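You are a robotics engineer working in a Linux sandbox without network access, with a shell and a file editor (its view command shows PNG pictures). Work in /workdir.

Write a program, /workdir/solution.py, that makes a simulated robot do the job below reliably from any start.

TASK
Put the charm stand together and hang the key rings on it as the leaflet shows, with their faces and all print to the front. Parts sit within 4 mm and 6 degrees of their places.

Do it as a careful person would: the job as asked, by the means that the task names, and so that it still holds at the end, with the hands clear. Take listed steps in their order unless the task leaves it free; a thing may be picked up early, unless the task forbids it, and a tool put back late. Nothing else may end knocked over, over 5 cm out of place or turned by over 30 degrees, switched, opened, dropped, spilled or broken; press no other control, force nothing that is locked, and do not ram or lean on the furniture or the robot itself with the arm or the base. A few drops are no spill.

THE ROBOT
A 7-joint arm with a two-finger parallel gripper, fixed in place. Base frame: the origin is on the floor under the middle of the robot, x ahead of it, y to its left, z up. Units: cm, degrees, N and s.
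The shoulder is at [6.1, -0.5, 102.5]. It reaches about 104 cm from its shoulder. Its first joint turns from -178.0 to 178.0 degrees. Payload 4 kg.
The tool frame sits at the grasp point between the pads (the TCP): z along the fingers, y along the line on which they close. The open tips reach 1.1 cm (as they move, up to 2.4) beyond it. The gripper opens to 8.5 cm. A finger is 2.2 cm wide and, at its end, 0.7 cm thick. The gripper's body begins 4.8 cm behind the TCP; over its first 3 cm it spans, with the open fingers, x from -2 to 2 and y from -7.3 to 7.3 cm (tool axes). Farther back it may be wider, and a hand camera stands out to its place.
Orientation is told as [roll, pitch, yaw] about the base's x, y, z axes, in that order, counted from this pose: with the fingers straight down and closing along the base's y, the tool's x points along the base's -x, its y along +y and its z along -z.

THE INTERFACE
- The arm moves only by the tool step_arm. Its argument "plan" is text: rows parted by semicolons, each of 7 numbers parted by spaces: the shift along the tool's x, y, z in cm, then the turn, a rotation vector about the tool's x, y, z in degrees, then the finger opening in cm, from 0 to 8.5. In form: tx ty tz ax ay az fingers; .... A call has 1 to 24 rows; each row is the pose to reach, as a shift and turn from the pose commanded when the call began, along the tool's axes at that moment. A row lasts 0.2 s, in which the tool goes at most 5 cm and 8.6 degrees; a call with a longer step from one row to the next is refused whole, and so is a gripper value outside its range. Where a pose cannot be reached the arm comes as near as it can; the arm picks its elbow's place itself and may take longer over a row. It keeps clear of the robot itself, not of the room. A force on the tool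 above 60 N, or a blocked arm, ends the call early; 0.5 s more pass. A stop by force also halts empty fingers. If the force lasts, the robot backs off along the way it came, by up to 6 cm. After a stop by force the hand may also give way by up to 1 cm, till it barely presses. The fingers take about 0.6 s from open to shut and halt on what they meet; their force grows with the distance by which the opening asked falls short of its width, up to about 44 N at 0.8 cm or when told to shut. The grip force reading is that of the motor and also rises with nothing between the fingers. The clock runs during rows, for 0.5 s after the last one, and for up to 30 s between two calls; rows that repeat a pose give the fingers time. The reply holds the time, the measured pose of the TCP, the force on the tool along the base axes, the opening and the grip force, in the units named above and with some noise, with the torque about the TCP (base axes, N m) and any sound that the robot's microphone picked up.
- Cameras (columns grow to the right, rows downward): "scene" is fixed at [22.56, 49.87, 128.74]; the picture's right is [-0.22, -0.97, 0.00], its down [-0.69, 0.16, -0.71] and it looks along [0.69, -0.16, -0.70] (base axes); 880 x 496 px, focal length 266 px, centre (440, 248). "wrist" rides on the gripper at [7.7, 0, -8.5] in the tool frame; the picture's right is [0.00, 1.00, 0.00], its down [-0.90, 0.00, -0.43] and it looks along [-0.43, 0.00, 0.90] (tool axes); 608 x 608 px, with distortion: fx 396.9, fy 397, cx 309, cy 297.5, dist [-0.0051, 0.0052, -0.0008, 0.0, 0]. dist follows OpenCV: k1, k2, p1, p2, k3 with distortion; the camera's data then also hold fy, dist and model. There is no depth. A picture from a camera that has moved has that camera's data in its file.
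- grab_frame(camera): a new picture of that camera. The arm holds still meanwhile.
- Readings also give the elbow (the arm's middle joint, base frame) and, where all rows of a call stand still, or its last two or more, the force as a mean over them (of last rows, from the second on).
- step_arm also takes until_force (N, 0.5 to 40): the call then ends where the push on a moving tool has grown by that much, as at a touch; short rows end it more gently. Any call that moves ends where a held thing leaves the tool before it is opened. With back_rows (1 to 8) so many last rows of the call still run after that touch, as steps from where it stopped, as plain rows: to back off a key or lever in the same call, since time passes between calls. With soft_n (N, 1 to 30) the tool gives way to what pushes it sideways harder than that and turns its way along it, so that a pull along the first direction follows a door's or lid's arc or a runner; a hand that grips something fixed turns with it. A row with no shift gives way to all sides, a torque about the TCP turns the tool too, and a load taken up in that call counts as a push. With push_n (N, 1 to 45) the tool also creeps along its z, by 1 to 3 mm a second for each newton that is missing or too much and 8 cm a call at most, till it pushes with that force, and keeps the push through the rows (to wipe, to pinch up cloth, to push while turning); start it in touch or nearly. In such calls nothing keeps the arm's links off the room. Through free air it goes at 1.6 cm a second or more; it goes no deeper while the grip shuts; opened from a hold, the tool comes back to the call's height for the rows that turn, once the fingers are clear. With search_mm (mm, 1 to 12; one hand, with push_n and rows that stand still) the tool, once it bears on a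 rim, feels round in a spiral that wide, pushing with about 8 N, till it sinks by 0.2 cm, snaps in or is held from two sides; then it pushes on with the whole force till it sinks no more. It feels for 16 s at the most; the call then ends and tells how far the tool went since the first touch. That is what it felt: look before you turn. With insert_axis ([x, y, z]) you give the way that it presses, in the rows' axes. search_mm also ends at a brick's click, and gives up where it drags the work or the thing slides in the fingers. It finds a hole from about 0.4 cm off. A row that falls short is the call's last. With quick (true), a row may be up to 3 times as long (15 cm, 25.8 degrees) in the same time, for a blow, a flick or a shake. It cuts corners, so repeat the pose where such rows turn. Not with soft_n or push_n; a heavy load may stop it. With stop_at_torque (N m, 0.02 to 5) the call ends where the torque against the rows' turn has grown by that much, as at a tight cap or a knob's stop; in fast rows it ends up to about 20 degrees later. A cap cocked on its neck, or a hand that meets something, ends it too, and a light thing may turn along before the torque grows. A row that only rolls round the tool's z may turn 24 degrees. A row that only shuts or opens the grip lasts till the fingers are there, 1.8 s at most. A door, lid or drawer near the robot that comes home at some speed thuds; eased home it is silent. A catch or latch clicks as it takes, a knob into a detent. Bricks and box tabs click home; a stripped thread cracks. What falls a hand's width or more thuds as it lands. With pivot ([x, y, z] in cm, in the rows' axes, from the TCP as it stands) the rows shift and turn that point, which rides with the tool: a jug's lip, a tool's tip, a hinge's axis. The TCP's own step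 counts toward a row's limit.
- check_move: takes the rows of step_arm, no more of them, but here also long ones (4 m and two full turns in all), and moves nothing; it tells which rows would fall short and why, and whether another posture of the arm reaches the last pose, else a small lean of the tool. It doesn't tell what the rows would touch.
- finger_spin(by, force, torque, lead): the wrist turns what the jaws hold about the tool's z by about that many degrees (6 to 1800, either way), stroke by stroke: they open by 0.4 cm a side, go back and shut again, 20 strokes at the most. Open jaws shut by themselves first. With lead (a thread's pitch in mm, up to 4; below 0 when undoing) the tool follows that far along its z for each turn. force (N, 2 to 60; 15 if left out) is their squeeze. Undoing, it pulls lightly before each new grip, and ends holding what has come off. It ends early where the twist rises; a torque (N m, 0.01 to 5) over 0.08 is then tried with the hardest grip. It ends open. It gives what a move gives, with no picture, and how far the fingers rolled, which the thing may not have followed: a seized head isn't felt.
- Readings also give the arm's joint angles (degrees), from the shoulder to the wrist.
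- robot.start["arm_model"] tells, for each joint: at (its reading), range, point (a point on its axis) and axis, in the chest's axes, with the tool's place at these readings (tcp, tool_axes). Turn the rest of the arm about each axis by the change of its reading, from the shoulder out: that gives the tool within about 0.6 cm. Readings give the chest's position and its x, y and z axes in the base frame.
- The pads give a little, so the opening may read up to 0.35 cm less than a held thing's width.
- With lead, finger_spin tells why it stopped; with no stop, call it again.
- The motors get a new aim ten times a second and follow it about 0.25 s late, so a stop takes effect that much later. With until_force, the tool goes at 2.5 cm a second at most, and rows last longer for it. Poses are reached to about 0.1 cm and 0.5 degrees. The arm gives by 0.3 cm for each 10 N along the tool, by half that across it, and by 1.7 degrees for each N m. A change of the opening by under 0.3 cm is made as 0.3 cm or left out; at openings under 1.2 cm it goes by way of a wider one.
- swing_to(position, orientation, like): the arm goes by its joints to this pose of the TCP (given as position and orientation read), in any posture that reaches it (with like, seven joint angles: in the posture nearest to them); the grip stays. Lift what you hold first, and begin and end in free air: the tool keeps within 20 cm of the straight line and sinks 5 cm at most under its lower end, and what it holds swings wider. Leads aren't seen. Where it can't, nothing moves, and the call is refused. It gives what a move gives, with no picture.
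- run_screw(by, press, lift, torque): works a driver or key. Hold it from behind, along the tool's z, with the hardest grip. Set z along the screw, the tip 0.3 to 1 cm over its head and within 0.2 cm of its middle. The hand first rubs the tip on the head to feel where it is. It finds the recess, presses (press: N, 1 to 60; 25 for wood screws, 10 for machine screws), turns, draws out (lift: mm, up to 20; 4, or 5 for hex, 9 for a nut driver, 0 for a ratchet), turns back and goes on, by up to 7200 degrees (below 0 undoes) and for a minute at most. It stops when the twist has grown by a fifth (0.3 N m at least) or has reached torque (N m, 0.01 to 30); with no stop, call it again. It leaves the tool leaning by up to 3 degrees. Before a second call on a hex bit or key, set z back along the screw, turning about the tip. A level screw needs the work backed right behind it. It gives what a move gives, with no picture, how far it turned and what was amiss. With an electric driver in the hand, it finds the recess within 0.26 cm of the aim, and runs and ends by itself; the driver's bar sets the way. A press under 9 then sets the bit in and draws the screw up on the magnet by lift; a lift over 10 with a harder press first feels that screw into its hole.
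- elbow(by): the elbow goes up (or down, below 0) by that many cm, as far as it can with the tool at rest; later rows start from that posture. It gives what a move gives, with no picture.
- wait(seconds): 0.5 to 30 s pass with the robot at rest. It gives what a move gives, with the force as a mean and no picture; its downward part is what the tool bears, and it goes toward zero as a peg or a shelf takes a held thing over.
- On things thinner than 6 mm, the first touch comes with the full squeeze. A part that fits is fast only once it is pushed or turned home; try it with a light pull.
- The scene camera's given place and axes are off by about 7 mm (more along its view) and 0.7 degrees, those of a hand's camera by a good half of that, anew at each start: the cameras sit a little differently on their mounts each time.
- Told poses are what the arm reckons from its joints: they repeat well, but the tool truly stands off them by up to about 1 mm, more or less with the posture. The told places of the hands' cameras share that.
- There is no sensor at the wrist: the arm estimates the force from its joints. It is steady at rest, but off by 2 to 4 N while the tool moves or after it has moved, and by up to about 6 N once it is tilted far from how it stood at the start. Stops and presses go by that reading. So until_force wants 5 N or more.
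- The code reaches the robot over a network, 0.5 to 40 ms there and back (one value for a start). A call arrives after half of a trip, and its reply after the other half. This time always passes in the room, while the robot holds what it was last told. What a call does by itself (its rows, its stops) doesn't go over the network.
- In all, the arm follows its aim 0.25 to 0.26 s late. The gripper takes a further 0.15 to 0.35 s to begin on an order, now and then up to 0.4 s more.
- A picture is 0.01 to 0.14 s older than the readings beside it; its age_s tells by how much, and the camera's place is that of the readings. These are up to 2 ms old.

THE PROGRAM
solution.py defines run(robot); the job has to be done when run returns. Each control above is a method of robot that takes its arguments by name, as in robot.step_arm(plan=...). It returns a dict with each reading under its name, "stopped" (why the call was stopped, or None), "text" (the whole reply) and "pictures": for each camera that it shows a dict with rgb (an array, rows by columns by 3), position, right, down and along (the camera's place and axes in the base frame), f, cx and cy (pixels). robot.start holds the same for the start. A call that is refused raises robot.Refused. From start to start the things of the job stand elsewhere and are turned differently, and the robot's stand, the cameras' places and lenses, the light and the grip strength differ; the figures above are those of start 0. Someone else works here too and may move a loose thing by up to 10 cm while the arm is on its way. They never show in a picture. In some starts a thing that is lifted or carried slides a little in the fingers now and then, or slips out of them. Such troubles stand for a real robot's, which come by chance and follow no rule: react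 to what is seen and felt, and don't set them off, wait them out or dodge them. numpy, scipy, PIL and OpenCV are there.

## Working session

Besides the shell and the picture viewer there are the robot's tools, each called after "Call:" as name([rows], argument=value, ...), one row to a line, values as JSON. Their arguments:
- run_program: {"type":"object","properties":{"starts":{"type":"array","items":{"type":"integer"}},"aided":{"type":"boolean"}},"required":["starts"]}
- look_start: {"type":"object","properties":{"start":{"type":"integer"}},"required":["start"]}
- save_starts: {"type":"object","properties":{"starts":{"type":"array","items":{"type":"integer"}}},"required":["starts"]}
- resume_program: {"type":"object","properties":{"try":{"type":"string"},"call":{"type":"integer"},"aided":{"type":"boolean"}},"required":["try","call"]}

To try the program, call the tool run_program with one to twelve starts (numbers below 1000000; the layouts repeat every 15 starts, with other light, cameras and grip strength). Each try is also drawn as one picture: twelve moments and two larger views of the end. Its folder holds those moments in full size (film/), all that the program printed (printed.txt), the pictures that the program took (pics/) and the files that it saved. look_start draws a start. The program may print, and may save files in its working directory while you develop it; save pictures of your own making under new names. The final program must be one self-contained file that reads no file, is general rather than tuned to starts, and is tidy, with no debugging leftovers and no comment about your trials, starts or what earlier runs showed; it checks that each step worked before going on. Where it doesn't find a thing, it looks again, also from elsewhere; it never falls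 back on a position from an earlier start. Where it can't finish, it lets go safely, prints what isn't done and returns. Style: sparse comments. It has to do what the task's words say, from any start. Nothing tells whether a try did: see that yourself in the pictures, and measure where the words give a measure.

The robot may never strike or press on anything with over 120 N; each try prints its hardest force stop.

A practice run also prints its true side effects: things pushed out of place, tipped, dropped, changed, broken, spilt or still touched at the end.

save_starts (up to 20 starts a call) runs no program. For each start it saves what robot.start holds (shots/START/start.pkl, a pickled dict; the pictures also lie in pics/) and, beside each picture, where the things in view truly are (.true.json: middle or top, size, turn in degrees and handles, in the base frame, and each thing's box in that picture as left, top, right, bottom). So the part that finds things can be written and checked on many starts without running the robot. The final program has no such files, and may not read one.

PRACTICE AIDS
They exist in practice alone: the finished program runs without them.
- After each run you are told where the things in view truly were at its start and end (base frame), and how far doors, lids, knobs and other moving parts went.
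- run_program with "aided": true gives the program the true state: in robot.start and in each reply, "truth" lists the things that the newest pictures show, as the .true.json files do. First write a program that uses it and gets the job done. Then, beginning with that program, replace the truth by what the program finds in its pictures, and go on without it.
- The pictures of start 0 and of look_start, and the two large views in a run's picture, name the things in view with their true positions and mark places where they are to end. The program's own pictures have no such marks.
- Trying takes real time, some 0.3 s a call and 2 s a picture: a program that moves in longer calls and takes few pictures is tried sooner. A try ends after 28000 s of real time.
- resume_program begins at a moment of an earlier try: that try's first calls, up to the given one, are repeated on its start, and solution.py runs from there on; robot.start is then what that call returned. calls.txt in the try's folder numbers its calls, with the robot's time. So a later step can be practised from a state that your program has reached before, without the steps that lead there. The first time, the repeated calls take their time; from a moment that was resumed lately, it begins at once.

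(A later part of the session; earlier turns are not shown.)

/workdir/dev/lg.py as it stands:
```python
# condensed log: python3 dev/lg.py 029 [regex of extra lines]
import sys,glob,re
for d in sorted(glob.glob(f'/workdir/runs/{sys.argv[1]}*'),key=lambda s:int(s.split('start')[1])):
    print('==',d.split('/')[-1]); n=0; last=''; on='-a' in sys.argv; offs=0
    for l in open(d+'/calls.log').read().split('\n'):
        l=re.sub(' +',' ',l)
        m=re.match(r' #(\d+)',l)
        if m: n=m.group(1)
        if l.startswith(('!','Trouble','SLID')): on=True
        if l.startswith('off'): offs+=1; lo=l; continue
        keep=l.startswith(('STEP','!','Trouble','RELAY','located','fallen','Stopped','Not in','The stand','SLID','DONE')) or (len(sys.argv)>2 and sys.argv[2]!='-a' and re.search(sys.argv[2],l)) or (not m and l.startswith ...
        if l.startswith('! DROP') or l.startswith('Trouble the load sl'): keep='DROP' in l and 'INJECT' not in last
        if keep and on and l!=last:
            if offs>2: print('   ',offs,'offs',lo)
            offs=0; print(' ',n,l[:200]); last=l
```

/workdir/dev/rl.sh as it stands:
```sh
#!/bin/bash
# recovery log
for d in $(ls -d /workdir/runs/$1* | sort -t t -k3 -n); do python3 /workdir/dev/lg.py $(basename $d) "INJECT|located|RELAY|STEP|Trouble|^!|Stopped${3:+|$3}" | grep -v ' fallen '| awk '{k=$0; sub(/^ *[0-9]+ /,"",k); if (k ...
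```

Call:
run_program(starts=[300,301,302,303,304,305,306,307,308,309,310,311], aided=true)

```text
start 300: the program ran to its end; ended at 574 s after 399 calls; force stops 0; side effects: none; picture: runs/045_start300/film.png
truly, at the start (base frame, cm): slotted stand base middle [64.3, 31.9, 75.2], turned -32.0 degrees; stepped side panel middle [84.2, 20.0, 85.4], turned -74.0 degrees; stepped side panel middle [86.2, 12.7, 85.4], turned -74.0 degrees; peg rail middle [43.1, 41.3, 76.1], turned 41.0 degrees; peg rail middle [39.1, 45.9, 76.1], turned 41.0 degrees; header sign middle [34.3, 51.4, 78.4], turned 41.0 degrees; price tag middle [69.1, 5.0, 76.5], turned -45.0 degrees; pink clay dish middle [73.6, -7.9, 75.1], turned -110.0 degrees; green clay dish middle [67.1, -2.8, 75.1], turned 66.0 degrees; orange cat key ring middle [44.4, 19.3, 77.3], turned -44.0 degrees; green cat key ring middle [57.7, 6.3, 77.3], turned -44.0 degrees; orange cat key ring middle [48.9, 14.9, 77.3], turned -44.0 degrees; green cat key ring middle [53.3, 10.6, 77.3], turned -44.0 degrees; blue bear key ring middle [53.1, 19.2, 77.3], turned -44.0 degrees; yellow bear key ring middle [57.5, 14.9, 77.3], turned -44.0 degrees; blue bear key ring middle [61.9, 10.5, 77.3], turned -44.0 degrees
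truly, at the end (base frame, cm): slotted stand base middle [64.3, 31.9, 75.2], turned -32.0 degrees; stepped side panel middle [75.4, 28.5, 85.4], turned -32.0 degrees; stepped side panel middle [56.4, 40.4, 85.4], turned -32.0 degrees; peg rail middle [65.8, 34.2, 95.1], turned -32.0 degrees; peg rail middle [63.7, 30.8, 86.3], turned -32.0 degrees; header sign middle [67.9, 37.6, 97.5], turned -32.0 degrees; price tag middle [60.9, 26.3, 77.5], turned -32.0 degrees; pink clay dish middle [56.2, 30.6, 77.0], turned -80.0 degrees; green clay dish middle [66.8, 24.0, 77.0], turned 95.0 degrees; orange cat key ring middle [65.6, 29.1, 84.4], turned -31.0 degrees; green cat key ring middle [69.9, 26.5, 84.4], turned -32.0 degrees; orange cat key ring middle [57.0, 34.5, 84.4], turned -34.0 degrees; green cat key ring middle [61.3, 31.9, 84.4], turned -31.0 degrees; blue bear key ring middle [59.2, 37.9, 93.2], turned -32.0 degrees; yellow bear key ring middle [63.5, 35.1, 93.2], turned -34.0 degrees; blue bear key ring middle [67.8, 32.6, 93.2], turned -32.0 degrees

start 301: the program ran to its end; ended at 642 s after 431 calls; force stops 0; side effects: none; picture: runs/045_start301/film.png
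truly, at the start (base frame, cm): slotted stand base middle [62.4, 38.4, 75.2], turned 62.0 degrees; stepped side panel middle [73.6, 18.0, 85.4], turned -39.0 degrees; stepped side panel middle [79.6, 13.3, 85.4], turned -39.0 degrees; peg rail middle [32.8, 38.3, 76.1], turned 50.0 degrees; peg rail middle [28.2, 42.1, 76.1], turned 50.0 degrees; header sign middle [22.6, 46.8, 78.4], turned 50.0 degrees; price tag middle [57.2, 9.4, 76.5], turned -31.0 degrees; pink clay dish middle [73.6, 0.7, 75.1], turned -130.0 degrees; green clay dish middle [51.5, -0.5, 75.1], turned 35.0 degrees; orange cat key ring middle [32.0, 21.8, 77.3], turned -27.0 degrees; green cat key ring middle [48.5, 13.3, 77.3], turned -27.0 degrees; orange cat key ring middle [37.5, 19.0, 77.3], turned -27.0 degrees; green cat key ring middle [43.0, 16.1, 77.3], turned -27.0 degrees; blue bear key ring middle [40.3, 24.3, 77.3], turned -27.0 degrees; yellow bear key ring middle [45.8, 21.4, 77.3], turned -27.0 degrees; blue bear key ring middle [51.3, 18.6, 77.3], turned -27.0 degrees
truly, at the end (base frame, cm): slotted stand base middle [61.5, 39.9, 75.2], turned -12.0 degrees; stepped side panel middle [73.2, 40.5, 85.4], turned -12.0 degrees; stepped side panel middle [51.2, 45.2, 85.4], turned -12.0 degrees; peg rail middle [62.1, 42.6, 95.1], turned -12.0 degrees; peg rail middle [61.3, 38.7, 86.3], turned -12.0 degrees; header sign middle [62.9, 46.4, 97.5], turned -12.0 degrees; price tag middle [60.2, 33.5, 77.5], turned -12.0 degrees; pink clay dish middle [54.2, 35.9, 77.0], turned -86.0 degrees; green clay dish middle [66.5, 33.3, 77.0], turned 72.0 degrees; orange cat key ring middle [63.7, 37.7, 84.4], turned -15.0 degrees; green cat key ring middle [58.8, 38.9, 84.4], turned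 -12.0 degrees; orange cat key ring middle [53.9, 39.8, 84.4], turned -12.0 degrees; green cat key ring middle [68.5, 36.7, 84.4], turned -13.0 degrees; blue bear key ring middle [64.4, 41.6, 93.2], turned -14.0 degrees; yellow bear key ring middle [59.5, 42.7, 93.2], turned -15.0 degrees; blue bear key ring middle [54.7, 43.6, 93.2], turned -15.0 degrees

start 302: the program ran to its end; ended at 615 s after 408 calls; force stops 0; side effects: none; picture: runs/045_start302/film.png
truly, at the start (base frame, cm): slotted stand base middle [66.0, 36.2, 75.2], turned -162.0 degrees; stepped side panel middle [73.7, 17.1, 85.4], turned -44.0 degrees; stepped side panel middle [79.1, 11.8, 85.4], turned -44.0 degrees; peg rail middle [45.9, 48.0, 76.1], turned 42.0 degrees; peg rail middle [41.9, 52.5, 76.1], turned 42.0 degrees; header sign middle [37.0, 58.0, 78.4], turned 42.0 degrees; price tag middle [60.1, 1.7, 76.5], turned -59.0 degrees; pink clay dish middle [92.6, 8.0, 75.1], turned 76.0 degrees; green clay dish middle [81.3, -1.3, 75.1], turned -35.0 degrees; orange cat key ring middle [37.6, 19.2, 77.3], turned -30.0 degrees; green cat key ring middle [53.8, 10.0, 77.3], turned -30.0 degrees; orange cat key ring middle [43.0, 16.2, 77.3], turned -30.0 degrees; green cat key ring middle [48.4, 13.1, 77.3], turned -30.0 degrees; blue bear key ring middle [46.0, 21.4, 77.3], turned -30.0 degrees; yellow bear key ring middle [51.4, 18.3, 77.3], turned -30.0 degrees; blue bear key ring middle [56.8, 15.3, 77.3], turned -30.0 degrees
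truly, at the end (base frame, cm): slotted stand base middle [61.2, 34.8, 75.2], turned -23.0 degrees; stepped side panel middle [72.7, 33.2, 85.4], turned -23.0 degrees; stepped side panel middle [52.1, 42.0, 85.4], turned -23.0 degrees; peg rail middle [62.3, 37.3, 95.1], turned -23.0 degrees; peg rail middle [60.7, 33.6, 86.3], turned -23.0 degrees; header sign middle [63.8, 40.9, 97.5], turned -23.0 degrees; price tag middle [58.6, 28.8, 77.5], turned -23.0 degrees; pink clay dish middle [53.3, 32.3, 77.0], turned 113.0 degrees; green clay dish middle [64.8, 27.4, 77.0], turned 2.0 degrees; orange cat key ring middle [62.8, 32.3, 84.4], turned -21.0 degrees; green cat key ring middle [67.3, 30.2, 84.4], turned -22.0 degrees; orange cat key ring middle [53.6, 36.0, 84.4], turned -24.0 degrees; green cat key ring middle [58.2, 34.3, 84.4], turned -24.0 degrees; blue bear key ring middle [55.1, 39.9, 93.2], turned -24.0 degrees; yellow bear key ring middle [59.8, 38.0, 93.2], turned -23.0 degrees; blue bear key ring middle [64.4, 35.9, 93.2], turned -23.0 degrees

start 303: the program ran to its end; ended at 1102 s after 668 calls; force stops 0; side effects: none; picture: runs/045_start303/film.png
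truly, at the start (base frame, cm): slotted stand base middle [56.7, 32.2, 75.2], turned 162.0 degrees; stepped side panel middle [76.2, 17.2, 85.4], turned -43.0 degrees; stepped side panel middle [81.7, 12.0, 85.4], turned -43.0 degrees; peg rail middle [35.5, 42.3, 76.1], turned 41.0 degrees; peg rail middle [31.5, 46.8, 76.1], turned 41.0 degrees; header sign middle [26.7, 52.3, 78.4], turned 41.0 degrees; price tag middle [68.2, 2.9, 76.5], turned -17.0 degrees; pink clay dish middle [58.6, -5.3, 75.1], turned 91.0 degrees; green clay dish middle [76.1, -4.4, 75.1], turned 163.0 degrees; orange cat key ring middle [37.2, 18.7, 77.3], turned -55.0 degrees; green cat key ring middle [47.8, 3.4, 77.3], turned -55.0 degrees; orange cat key ring middle [40.7, 13.6, 77.3], turned -55.0 degrees; green cat key ring middle [44.2, 8.5, 77.3], turned -55.0 degrees; blue bear key ring middle [45.7, 17.0, 77.3], turned -55.0 degrees; yellow bear key ring middle [49.2, 11.9, 77.3], turned -55.0 degrees; blue bear key ring middle [52.7, 6.8, 77.3], turned -55.0 degrees
truly, at the end (base frame, cm): slotted stand base middle [61.0, 29.4, 75.2], turned -22.0 degrees; stepped side panel middle [72.5, 27.9, 85.4], turned -22.0 degrees; stepped side panel middle [51.8, 36.4, 85.4], turned -22.0 degrees; peg rail middle [62.0, 31.9, 95.1], turned -22.0 degrees; peg rail middle [60.5, 28.2, 86.3], turned -22.0 degrees; header sign middle [63.5, 35.5, 97.5], turned -22.0 degrees; price tag middle [58.5, 23.3, 77.5], turned -22.0 degrees; pink clay dish middle [53.1, 26.8, 77.0], turned 125.0 degrees; green clay dish middle [64.8, 22.0, 77.1], turned -170.0 degrees; orange cat key ring middle [53.5, 30.8, 84.4], turned -25.0 degrees; green cat key ring middle [67.4, 25.0, 84.4], turned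 -23.0 degrees; orange cat key ring middle [62.7, 26.8, 84.4], turned -24.0 degrees; green cat key ring middle [58.1, 28.7, 84.4], turned -26.0 degrees; blue bear key ring middle [64.2, 30.6, 93.2], turned -23.0 degrees; yellow bear key ring middle [68.7, 28.7, 93.2], turned -23.0 degrees; blue bear key ring middle [54.9, 34.3, 93.2], turned -23.0 degrees

start 304: the program ran to its end; ended at 637 s after 427 calls; force stops 0; side effects: none; picture: runs/045_start304/film.png
truly, at the start (base frame, cm): slotted stand base middle [66.1, 30.3, 75.2], turned 40.0 degrees; stepped side panel middle [81.0, 14.9, 85.4], turned -17.0 degrees; stepped side panel middle [88.2, 12.7, 85.4], turned -17.0 degrees; peg rail middle [42.5, 33.9, 76.1], turned 48.0 degrees; peg rail middle [38.0, 37.9, 76.1], turned 48.0 degrees; header sign middle [32.5, 42.8, 78.4], turned 48.0 degrees; price tag middle [75.6, -2.4, 76.5], turned -77.0 degrees; pink clay dish middle [67.7, 6.2, 75.1], turned -79.0 degrees; green clay dish middle [79.6, -16.0, 75.1], turned 131.0 degrees; orange cat key ring middle [42.6, 11.9, 77.3], turned -47.0 degrees; green cat key ring middle [55.4, -1.6, 77.3], turned -47.0 degrees; orange cat key ring middle [46.9, 7.4, 77.3], turned -47.0 degrees; green cat key ring middle [51.1, 2.9, 77.3], turned -47.0 degrees; blue bear key ring middle [51.2, 11.5, 77.3], turned -47.0 degrees; yellow bear key ring middle [55.5, 7.0, 77.3], turned -47.0 degrees; blue bear key ring middle [59.7, 2.5, 77.3], turned -47.0 degrees
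truly, at the end (base frame, cm): slotted stand base middle [66.2, 32.6, 75.2], turned -19.0 degrees; stepped side panel middle [77.8, 31.8, 85.4], turned -19.0 degrees; stepped side panel middle [56.6, 39.1, 85.4], turned -19.0 degrees; peg rail middle [67.1, 35.2, 95.1], turned -19.0 degrees; peg rail middle [65.8, 31.4, 86.3], turned -19.0 degrees; header sign middle [68.4, 38.9, 97.5], turned -19.0 degrees; price tag middle [64.1, 26.4, 77.5], turned -19.0 degrees; pink clay dish middle [58.5, 29.6, 77.0], turned -71.0 degrees; green clay dish middle [70.4, 25.4, 77.0], turned 173.0 degrees; orange cat key ring middle [68.0, 30.3, 84.4], turned -19.0 degrees; green cat key ring middle [72.8, 28.6, 84.4], turned -19.0 degrees; orange cat key ring middle [58.5, 33.5, 84.4], turned -19.0 degrees; green cat key ring middle [63.3, 31.7, 84.4], turned -21.0 degrees; blue bear key ring middle [59.9, 37.2, 93.2], turned -19.0 degrees; yellow bear key ring middle [64.7, 35.5, 93.2], turned -22.0 degrees; blue bear key ring middle [69.3, 34.0, 93.2], turned -19.0 degrees

start 305: the program ran to its end; ended at 624 s after 427 calls; force stops 0; side effects: none; picture: runs/045_start305/film.png
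truly, at the start (base frame, cm): slotted stand base middle [63.7, 38.6, 75.2], turned -28.0 degrees; stepped side panel middle [82.3, 22.7, 85.4], turned -20.0 degrees; stepped side panel middle [89.4, 20.1, 85.4], turned -20.0 degrees; peg rail middle [40.5, 43.8, 76.1], turned 49.0 degrees; peg rail middle [36.0, 47.8, 76.1], turned 49.0 degrees; header sign middle [30.5, 52.6, 78.4], turned 49.0 degrees; price tag middle [70.6, 15.5, 76.5], turned -58.0 degrees; pink clay dish middle [63.3, 11.8, 75.1], turned -65.0 degrees; green clay dish middle [74.7, -6.3, 75.1], turned 152.0 degrees; orange cat key ring middle [38.2, 30.1, 77.3], turned -49.0 degrees; green cat key ring middle [50.4, 16.1, 77.3], turned -49.0 degrees; orange cat key ring middle [42.3, 25.4, 77.3], turned -49.0 degrees; green cat key ring middle [46.3, 20.7, 77.3], turned -49.0 degrees; blue bear key ring middle [46.8, 29.4, 77.3], turned -49.0 degrees; yellow bear key ring middle [50.8, 24.7, 77.3], turned -49.0 degrees; blue bear key ring middle [54.9, 20.0, 77.3], turned -49.0 degrees
truly, at the end (base frame, cm): slotted stand base middle [63.6, 38.5, 75.2], turned -14.0 degrees; stepped side panel middle [75.2, 38.8, 85.4], turned -13.0 degrees; stepped side panel middle [53.4, 44.0, 85.4], turned -14.0 degrees; peg rail middle [64.2, 41.1, 95.1], turned -14.0 degrees; peg rail middle [63.3, 37.2, 86.3], turned -14.0 degrees; header sign middle [65.1, 44.9, 97.5], turned -13.0 degrees; price tag middle [62.1, 32.1, 77.5], turned -14.0 degrees; pink clay dish middle [56.3, 34.6, 77.0], turned -18.0 degrees; green clay dish middle [68.4, 31.7, 77.0], turned -161.0 degrees; orange cat key ring middle [55.8, 38.6, 84.4], turned -14.0 degrees; green cat key ring middle [60.7, 37.2, 84.4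], turned -15.0 degrees; orange cat key ring middle [65.5, 36.2, 84.4], turned -15.0 degrees; green cat key ring middle [70.4, 35.1, 84.4], turned -16.0 degrees; blue bear key ring middle [66.5, 40.2, 93.2], turned -14.0 degrees; yellow bear key ring middle [61.8, 41.3, 93.2], turned -17.0 degrees; blue bear key ring middle [56.8, 42.5, 93.2], turned -14.0 degrees

start 306: the program ran to its end; ended at 673 s after 445 calls; force stops 0; side effects: none; picture: runs/045_start306/film.png
truly, at the start (base frame, cm): slotted stand base middle [70.3, 33.5, 75.2], turned 53.0 degrees; stepped side panel middle [83.2, 15.2, 85.4], turned -57.0 degrees; stepped side panel middle [87.4, 8.8, 85.4], turned -57.0 degrees; peg rail middle [41.4, 36.5, 76.1], turned 31.0 degrees; peg rail middle [38.3, 41.7, 76.1], turned 31.0 degrees; header sign middle [34.6, 48.0, 78.4], turned 31.0 degrees; price tag middle [72.2, 9.2, 76.5], turned -22.0 degrees; pink clay dish middle [78.0, -12.5, 75.1], turned -81.0 degrees; green clay dish middle [69.6, -4.1, 75.1], turned 39.0 degrees; orange cat key ring middle [44.2, 25.3, 77.3], turned -61.0 degrees; green cat key ring middle [53.2, 9.0, 77.3], turned -61.0 degrees; orange cat key ring middle [47.2, 19.8, 77.3], turned -61.0 degrees; green cat key ring middle [50.2, 14.4, 77.3], turned -61.0 degrees; blue bear key ring middle [52.5, 22.7, 77.3], turned -61.0 degrees; yellow bear key ring middle [55.4, 17.3, 77.3], turned -61.0 degrees; blue bear key ring middle [58.4, 11.9, 77.3], turned -61.0 degrees
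truly, at the end (base frame, cm): slotted stand base middle [68.7, 34.6, 75.2], turned -12.0 degrees; stepped side panel middle [80.3, 35.2, 85.4], turned -12.0 degrees; stepped side panel middle [58.3, 39.9, 85.4], turned -12.0 degrees; peg rail middle [69.2, 37.2, 95.1], turned -12.0 degrees; peg rail middle [68.4, 33.3, 86.3], turned -12.0 degrees; header sign middle [70.0, 41.1, 97.5], turned -12.0 degrees; price tag middle [67.3, 28.2, 77.5], turned -11.0 degrees; pink clay dish middle [61.4, 30.6, 77.0], turned -34.0 degrees; green clay dish middle [73.5, 27.9, 77.0], turned 89.0 degrees; orange cat key ring middle [61.0, 34.6, 84.4], turned -12.0 degrees; green cat key ring middle [65.9, 33.6, 84.4], turned -12.0 degrees; orange cat key ring middle [70.8, 32.4, 84.4], turned -12.0 degrees; green cat key ring middle [75.6, 31.5, 84.4], turned -13.0 degrees; blue bear key ring middle [71.6, 36.4, 93.2], turned -12.0 degrees; yellow bear key ring middle [76.4, 35.3, 93.2], turned -10.0 degrees; blue bear key ring middle [61.7, 38.5, 93.2], turned -13.0 degrees

start 307: the program ran to its end; ended at 703 s after 477 calls; force stops 0; side effects: none; picture: runs/045_start307/film.png
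truly, at the start (base frame, cm): slotted stand base middle [68.8, 32.1, 75.2], turned -49.0 degrees; stepped side panel middle [82.6, 15.4, 85.4], turned -41.0 degrees; stepped side panel middle [88.3, 10.4, 85.4], turned -41.0 degrees; peg rail middle [40.6, 40.1, 76.1], turned 46.0 degrees; peg rail middle [36.3, 44.3, 76.1], turned 46.0 degrees; header sign middle [31.1, 49.4, 78.4], turned 46.0 degrees; price tag middle [75.0, 3.8, 76.5], turned -37.0 degrees; pink clay dish middle [83.5, -1.2, 75.1], turned 68.0 degrees; green clay dish middle [63.6, -0.9, 75.1], turned -90.0 degrees; orange cat key ring middle [43.6, 25.4, 77.3], turned -55.0 degrees; green cat key ring middle [54.2, 10.1, 77.3], turned -55.0 degrees; orange cat key ring middle [47.1, 20.3, 77.3], turned -55.0 degrees; green cat key ring middle [50.6, 15.2, 77.3], turned -55.0 degrees; blue bear key ring middle [52.0, 23.7, 77.3], turned -55.0 degrees; yellow bear key ring middle [55.6, 18.6, 77.3], turned -55.0 degrees; blue bear key ring middle [59.1, 13.5, 77.3], turned -55.0 degrees
truly, at the end (base frame, cm): slotted stand base middle [68.0, 34.7, 75.2], turned -14.0 degrees; stepped side panel middle [79.6, 34.9, 85.4], turned -14.0 degrees; stepped side panel middle [57.8, 40.4, 85.4], turned -14.0 degrees; peg rail middle [68.6, 37.3, 95.1], turned -14.0 degrees; peg rail middle [67.6, 33.5, 86.3], turned -14.0 degrees; header sign middle [69.6, 41.1, 97.5], turned -14.0 degrees; price tag middle [66.4, 28.3, 77.5], turned -14.0 degrees; pink clay dish middle [60.5, 30.9, 77.0], turned 123.0 degrees; green clay dish middle [72.7, 27.9, 77.0], turned -37.0 degrees; orange cat key ring middle [60.3, 34.8, 84.4], turned -16.0 degrees; green cat key ring middle [65.1, 33.6, 84.4],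 turned -14.0 degrees; orange cat key ring middle [69.9, 32.5, 84.4], turned -13.0 degrees; green cat key ring middle [74.8, 31.1, 84.4], turned -15.0 degrees; blue bear key ring middle [70.9, 36.5, 93.2], turned -14.0 degrees; yellow bear key ring middle [66.0, 37.7, 93.2], turned -15.0 degrees; blue bear key ring middle [61.2, 38.7, 93.2], turned -13.0 degrees

start 308: the program ran to its end; ended at 642 s after 430 calls; force stops 0; side effects: none; picture: runs/045_start308/film.png
truly, at the start (base frame, cm): slotted stand base middle [65.7, 33.0, 75.2], turned -44.0 degrees; stepped side panel middle [76.6, 17.6, 85.4], turned -39.0 degrees; stepped side panel middle [82.4, 12.8, 85.4], turned -39.0 degrees; peg rail middle [52.6, 49.8, 76.1], turned 47.0 degrees; peg rail middle [48.2, 53.9, 76.1], turned 47.0 degrees; header sign middle [42.8, 58.9, 78.4], turned 47.0 degrees; price tag middle [72.3, 6.3, 76.5], turned -12.0 degrees; pink clay dish middle [67.7, -5.0, 75.1], turned 126.0 degrees; green clay dish middle [101.3, 13.1, 75.1], turned -131.0 degrees; orange cat key ring middle [43.4, 20.7, 77.3], turned -35.0 degrees; green cat key ring middle [58.5, 9.9, 77.3], turned -35.0 degrees; orange cat key ring middle [48.4, 17.1, 77.3], turned -35.0 degrees; green cat key ring middle [53.5, 13.5, 77.3], turned -35.0 degrees; blue bear key ring middle [51.9, 22.0, 77.3], turned -35.0 degrees; yellow bear key ring middle [56.9, 18.4, 77.3], turned -35.0 degrees; blue bear key ring middle [62.0, 14.8, 77.3], turned -35.0 degrees
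truly, at the end (base frame, cm): slotted stand base middle [62.6, 31.9, 75.2], turned -30.0 degrees; stepped side panel middle [73.9, 28.8, 85.4], turned -30.0 degrees; stepped side panel middle [54.5, 40.2, 85.4], turned -30.0 degrees; peg rail middle [64.0, 34.3, 95.1], turned -30.0 degrees; peg rail middle [62.0, 30.8, 86.3], turned -30.0 degrees; header sign middle [66.0, 37.6, 97.5], turned -30.0 degrees; price tag middle [59.3, 26.3, 77.5], turned -31.0 degrees; pink clay dish middle [54.5, 30.4, 77.0], turned 156.0 degrees; green clay dish middle [65.3, 24.1, 77.0], turned -56.0 degrees; orange cat key ring middle [64.0, 29.1, 84.4], turned -34.0 degrees; green cat key ring middle [68.3, 26.6, 84.4], turned -29.0 degrees; orange cat key ring middle [55.3, 34.0, 84.4], turned -32.0 degrees; green cat key ring middle [59.6, 31.7, 84.4], turned -31.0 degrees; blue bear key ring middle [57.4, 37.6, 93.2], turned -34.0 degrees; yellow bear key ring middle [61.6, 35.2, 93.2], turned -34.0 degrees; blue bear key ring middle [66.0, 32.6, 93.2], turned -30.0 degrees

start 309: the program ran to its end; ended at 612 s after 415 calls; force stops 0; side effects: none; picture: runs/045_start309/film.png
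truly, at the start (base frame, cm): slotted stand base middle [56.2, 38.9, 75.2], turned -3.0 degrees; stepped side panel middle [75.0, 25.1, 85.4], turned -48.0 degrees; stepped side panel middle [80.1, 19.4, 85.4], turned -48.0 degrees; peg rail middle [33.8, 46.8, 76.1], turned 44.0 degrees; peg rail middle [29.6, 51.2, 76.1], turned 44.0 degrees; header sign middle [24.6, 56.5, 78.4], turned 44.0 degrees; price tag middle [61.6, 8.7, 76.5], turned -23.0 degrees; pink clay dish middle [70.5, -6.5, 75.1], turned 152.0 degrees; green clay dish middle [82.9, 8.2, 75.1], turned -160.0 degrees; orange cat key ring middle [26.8, 26.3, 77.3], turned -48.0 degrees; green cat key ring middle [39.2, 12.5, 77.3], turned -48.0 degrees; orange cat key ring middle [30.9, 21.7, 77.3], turned -48.0 degrees; green cat key ring middle [35.1, 17.1, 77.3], turned -48.0 degrees; blue bear key ring middle [35.4, 25.7, 77.3], turned -48.0 degrees; yellow bear key ring middle [39.5, 21.1, 77.3], turned -48.0 degrees; blue bear key ring middle [43.7, 16.5, 77.3], turned -48.0 degrees
truly, at the end (base frame, cm): slotted stand base middle [56.2, 39.1, 75.2], turned -3.0 degrees; stepped side panel middle [67.6, 41.5, 85.4], turned -3.0 degrees; stepped side panel middle [45.2, 42.7, 85.4], turned -3.0 degrees; peg rail middle [56.4, 41.8, 95.1], turned -3.0 degrees; peg rail middle [56.2, 37.8, 86.3], turned -3.0 degrees; header sign middle [56.6, 45.7, 97.5], turned -3.0 degrees; price tag middle [55.9, 32.5, 77.5], turned -3.0 degrees; pink clay dish middle [49.7, 34.0, 77.0], turned -152.0 degrees; green clay dish middle [62.2, 33.3, 77.0], turned -99.0 degrees; orange cat key ring middle [48.8, 37.8, 84.4], turned -4.0 degrees; green cat key ring middle [53.7, 37.4, 84.4], turned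 -4.0 degrees; orange cat key ring middle [58.7, 37.2, 84.4], turned -3.0 degrees; green cat key ring middle [63.7, 37.1, 84.4], turned -4.0 degrees; blue bear key ring middle [58.8, 41.3, 93.2], turned -5.0 degrees; yellow bear key ring middle [63.8, 41.0, 93.2], turned -2.0 degrees; blue bear key ring middle [48.9, 41.7, 93.2], turned -6.0 degrees

start 310: the program ran to its end; ended at 738 s after 498 calls; force stops 0; side effects: none; picture: runs/045_start310/film.png
truly, at the start (base frame, cm): slotted stand base middle [66.3, 41.8, 75.2], turned 166.0 degrees; stepped side panel middle [82.4, 21.9, 85.4], turned -77.0 degrees; stepped side panel middle [84.1, 14.5, 85.4], turned -77.0 degrees; peg rail middle [44.3, 49.8, 76.1], turned 43.0 degrees; peg rail middle [40.3, 54.2, 76.1], turned 43.0 degrees; header sign middle [35.3, 59.5, 78.4], turned 43.0 degrees; price tag middle [73.0, 7.7, 76.5], turned -62.0 degrees; pink clay dish middle [67.0, 0.7, 75.1], turned -153.0 degrees; green clay dish middle [76.8, -6.2, 75.1], turned 99.0 degrees; orange cat key ring middle [44.2, 24.4, 77.3], turned -47.0 degrees; green cat key ring middle [56.9, 10.8, 77.3], turned -47.0 degrees; orange cat key ring middle [48.4, 19.9, 77.3], turned -47.0 degrees; green cat key ring middle [52.7, 15.3, 77.3], turned -47.0 degrees; blue bear key ring middle [52.8, 24.0, 77.3], turned -47.0 degrees; yellow bear key ring middle [57.0, 19.4, 77.3], turned -47.0 degrees; blue bear key ring middle [61.3, 14.9, 77.3], turned -47.0 degrees
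truly, at the end (base frame, cm): slotted stand base middle [64.8, 39.4, 75.2], turned -11.0 degrees; stepped side panel middle [76.4, 40.2, 85.4], turned -11.0 degrees; stepped side panel middle [54.3, 44.4, 85.4], turned -11.0 degrees; peg rail middle [65.3, 42.0, 95.1], turned -11.0 degrees; peg rail middle [64.5, 38.1, 86.3], turned -11.0 degrees; header sign middle [66.0, 45.8, 97.5], turned -11.0 degrees; price tag middle [63.6, 32.9, 77.5], turned -10.0 degrees; pink clay dish middle [57.6, 35.1, 77.0], turned -104.0 degrees; green clay dish middle [69.9, 32.9, 77.0], turned 149.0 degrees; orange cat key ring middle [67.0, 37.2, 84.4], turned -10.0 degrees; green cat key ring middle [71.9, 36.3, 84.4], turned -10.0 degrees; orange cat key ring middle [57.1, 39.1, 84.4], turned -11.0 degrees; green cat key ring middle [61.9, 38.2, 84.4], turned -11.0 degrees; blue bear key ring middle [57.8, 43.1, 93.2], turned -12.0 degrees; yellow bear key ring middle [62.7, 42.1, 93.2], turned -12.0 degrees; blue bear key ring middle [67.7, 41.0, 93.2], turned -14.0 degrees

start 311: the program ran to its end; ended at 690 s after 473 calls; force stops 0; side effects: none; picture: runs/045_start311/film.png
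truly, at the start (base frame, cm): slotted stand base middle [62.3, 33.5, 75.2], turned 133.0 degrees; stepped side panel middle [86.0, 31.3, 85.4], turned -48.0 degrees; stepped side panel middle [91.0, 25.6, 85.4], turned -48.0 degrees; peg rail middle [39.9, 43.3, 76.1], turned 21.0 degrees; peg rail middle [37.7, 48.8, 76.1], turned 21.0 degrees; header sign middle [35.0, 55.7, 78.4], turned 21.0 degrees; price tag middle [78.1, 19.9, 76.5], turned -70.0 degrees; pink clay dish middle [72.9, 8.9, 75.1], turned -91.0 degrees; green clay dish middle [74.6, -7.4, 75.1], turned -120.0 degrees; orange cat key ring middle [45.0, 24.1, 77.3], turned -53.0 degrees; green cat key ring middle [56.2, 9.3, 77.3], turned -53.0 degrees; orange cat key ring middle [48.7, 19.2, 77.3], turned -53.0 degrees; green cat key ring middle [52.5, 14.2, 77.3], turned -53.0 degrees; blue bear key ring middle [53.5, 22.8, 77.3], turned -53.0 degrees; yellow bear key ring middle [57.3, 17.8, 77.3], turned -53.0 degrees; blue bear key ring middle [61.0, 12.9, 77.3], turned -53.0 degrees
truly, at the end (base frame, cm): slotted stand base middle [66.6, 37.8, 75.2], turned -11.0 degrees; stepped side panel middle [78.2, 38.6, 85.4], turned -11.0 degrees; stepped side panel middle [56.2, 43.0, 85.4], turned -11.0 degrees; peg rail middle [67.1, 40.5, 95.1], turned -11.0 degrees; peg rail middle [66.4, 36.6, 86.3], turned -11.0 degrees; header sign middle [67.9, 44.3, 97.5], turned -11.0 degrees; price tag middle [65.4, 31.4, 77.5], turned -11.0 degrees; pink clay dish middle [59.4, 33.7, 77.0], turned -45.0 degrees; green clay dish middle [71.8, 31.3, 77.1], turned -69.0 degrees; orange cat key ring middle [58.9, 37.8, 84.4], turned -13.0 degrees; green cat key ring middle [63.8, 36.6, 84.4],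 turned -12.0 degrees; orange cat key ring middle [68.8, 35.6, 84.4], turned -10.0 degrees; green cat key ring middle [73.6, 34.7, 84.4], turned -12.0 degrees; blue bear key ring middle [59.6, 41.5, 93.2], turned -15.0 degrees; yellow bear key ring middle [64.5, 40.6, 93.2], turned -12.0 degrees; blue bear key ring middle [69.5, 39.7, 93.2], turned -11.0 degrees
```

```bash
cd /workdir && python3 dev/score.py 045; dev/rl.sh 045 14 | grep -v '^==' | head -60; grep -c SLID runs/045*/calls.log | tr '\n' ' '
```

```text
045_start300    399 
045_start301    431 
045_start302    408 
045_start303    668 green cat 0.08 -0.04 -0.05 -3.8 2
045_start304    427 
045_start305    427 
045_start306    445 
045_start307    477 
045_start308    430 orange cat 0.12 -0.01 -0.05 -3.8 2; blue bear 0.14 0.01 -0.05 -3.8 2; yellow bear -0.03 0.05 -0.05 -3.8 2
045_start309    415 
045_start310    498 
045_start311    473 blue bear -0.08 -0.02 -0.05 -3.9 2
    9 offs off free [-0.01 -0.03 -0.23 0.18 0.08 -0.13]
  183 SLID
  193 STEP green key ring 1.5 tilt 56 3.77 0.0
  211 STEP orange key ring 0.26 tilt 28 3.77 0.8
  229 STEP green key ring 1.5 tilt 56 3.77 0.0
  283 STEP blue key ring 1.5 tilt 56 4.03 0.0
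  301 STEP yellow key ring 1.5 tilt 56 4.03 0.0
  319 STEP blue key ring 1.5 tilt 56 4.03 0.0
  337 STEP yellow key ring 0.76 tilt 45 4.03 0.6
  398 The stand is built and the key rings are hung.
  398 DONE
    9 offs off free [-0.02 -0.03 -0.24 -0.01 -0.02 -0.01]
  351 SLID
  407 The stand is built and the key rings are hung.
  407 DONE
    5 offs off [-0.03 0.08 1.94 0. 0.11 -0.01]
  82 ! again
    9 offs off [-0.13 0.19 2.02 0.45 -0.06 0.02]
  109 Trouble: the side panel does not go in.
  111 SLID
    4 offs off [-0.08 0.19 1.84 0.02 0.27 -0.27]
  125 ! again
    9 offs off [-0.04 0.07 1.87 0.1 0.04 0.2 ]
  154 Trouble: the side panel does not go in.
    3 offs off [-0.1 0.1 1.82 0.04 0.19 0.07]
  168 ! again
    10 offs off [-0.14 0.02 1.8 -0.27 0.32 0.21]
    4 offs off [-0.11 0.1 1.87 0.18 0. -0.06]
    8 offs off free [ 0.01 -0. -0.21 -0.03 -0.11 0.11]
  232 SLID
  239 STEP orange key ring 0.26 tilt 28 3.77 0.8
  257 STEP green key ring 1.5 tilt 56 3.77 0.0
  265 SLID
  311 STEP blue key ring 1.5 tilt 56 4.03 0.0
  329 STEP yellow key ring 1.5 tilt 56 4.03 0.0
  347 STEP blue key ring 1.5 tilt 56 4.03 0.0
  365 STEP yellow key ring 0.41 tilt 28 4.03 0.6
  426 The stand is built and the key rings are hung.
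  426 DONE
    4 offs off [ 0.02 -0. 0.09 0.11 -0.18 -0.06]
  134 SLID
  147 STEP pink dish 1.34 tilt 35 5.2 0.1
  165 STEP green dish 1.34 tilt 35 5.2 0.1
  184 STEP price tag 1.5 tilt 56 5.0 0
  195 SLID
  203 STEP orange key ring 0.23 tilt 28 3.77 0.6
  221 STEP green key ring 0.72 tilt 45 3.77 0.6
  239 STEP orange key ring 0.26 tilt 28 3.77 0.8
  257 STEP green key ring 0.21 tilt 28 3.77 0.6
  305 STEP blue key ring 1.5 tilt 56 4.03 0.0
  323 STEP yellow key ring 1.08 tilt 50 4.03 0.3
  341 STEP blue key ring 0.76 tilt 45 4.03 0.6
    9 offs off free [ 0.07 -0.02 -0.06 0.06 0.01 0.13]
  262 SLID
  267 STEP green key ring 0.21 tilt 28 3.77 0.6
  321 STEP blue key ring 1.5 tilt 56 4.03 0.0
  347 STEP yellow key ring 1.08 tilt 50 4.03 0.3
  365 STEP blue key ring 1.08 tilt 50 4.03 0.3
  383 STEP yellow key ring 1.08 tilt 50 4.03 0.3
  444 The stand is built and the key rings are hung.
runs/045_start300/calls.log:1 runs/045_start301/calls.log:0 runs/045_start302/calls.log:1 runs/045_start303/calls.log:2 runs/045_start304/calls.log:2 runs/045_start305/calls.log:3 runs/045_start306/calls.log:1 runs/045_start307/calls.log:0 runs/045_start308/calls.log:0 runs/045_start309/calls.log:1 runs/045_start310/calls.log:0 runs/045_start311/calls.log:0 
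```

```bash
cd /workdir && ls && ls runs | tail -20 && wc -l dev/src/*.py
```

```text
dev
pics
runs
shots
solution.py
start0
041_start152
041_start153
041_start154
041_start155
041_start156
042_start155
043_start155
044_start155
045_start300
045_start301
045_start302
045_start303
045_start304
045_start305
045_start306
045_start307
045_start308
045_start309
045_start310
045_start311
   194 dev/src/a_geom.py
   208 dev/src/b_shapes.py
   171 dev/src/c2_find.py
   216 dev/src/c3_fallen.py
   171 dev/src/c_view.py
   191 dev/src/d_arm.py
   218 dev/src/e2_ways.py
   105 dev/src/e3_drag.py
   146 dev/src/e_world.py
   680 dev/src/f_job.py
  2300 total
```

```bash
cd /workdir && ls runs/045_start303 && grep -nE 'Trouble|^!|SLID|^STEP' runs/045_start303/printed.txt | head -40; grep -nE 'Trouble|^!|SLID|^STEP' runs/045_start303/calls.log | head -60
```

```text
L0.pkl
calls.log
calls.txt
end.pkl
film
film.png
log.pkl
pics
printed.txt
solution.py
50:STEP side panel 1.5 tilt 50 0.9 0.0
81:! again
102:! again
120:! again
122:Trouble: the side panel does not go in.
126:SLID
145:! again
167:! again
186:! again
188:Trouble: the side panel does not go in.
207:! again
229:! again
251:! again
253:Trouble: the side panel does not go in.
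274:! again
277:Trouble: the base is not where it was.
297:STEP side panel 1.5 tilt 50 0.9 0.0
322:STEP side panel 1.5 tilt 50 0.9 0.0
346:STEP rail 0.31 tilt 10 0.9 0.5
370:STEP rail 1.43 tilt 26 0.9 0.1
391:STEP header 1.43 tilt 26 0.9 0.1
413:STEP pink dish 1.34 tilt 35 5.2 0.1
434:STEP green dish 1.29 tilt 35 5.2 0.2
455:STEP price tag 1.5 tilt 56 5.0 0
480:STEP orange key ring 0.0 tilt 20 3.77 0.8
500:STEP green key ring 0.26 tilt 28 3.77 0.8
520:STEP orange key ring 0.13 tilt 20 3.77 0.6
540:STEP green key ring 0.21 tilt 28 3.77 0.6
635:STEP blue key ring 1.08 tilt 50 4.03 0.3
655:STEP yellow key ring 0.36 tilt 28 4.03 0.6
663:SLID
676:STEP blue key ring 0.36 tilt 28 4.03 0.6
696:STEP yellow key ring 0.41 tilt 28 4.03 0.6
```

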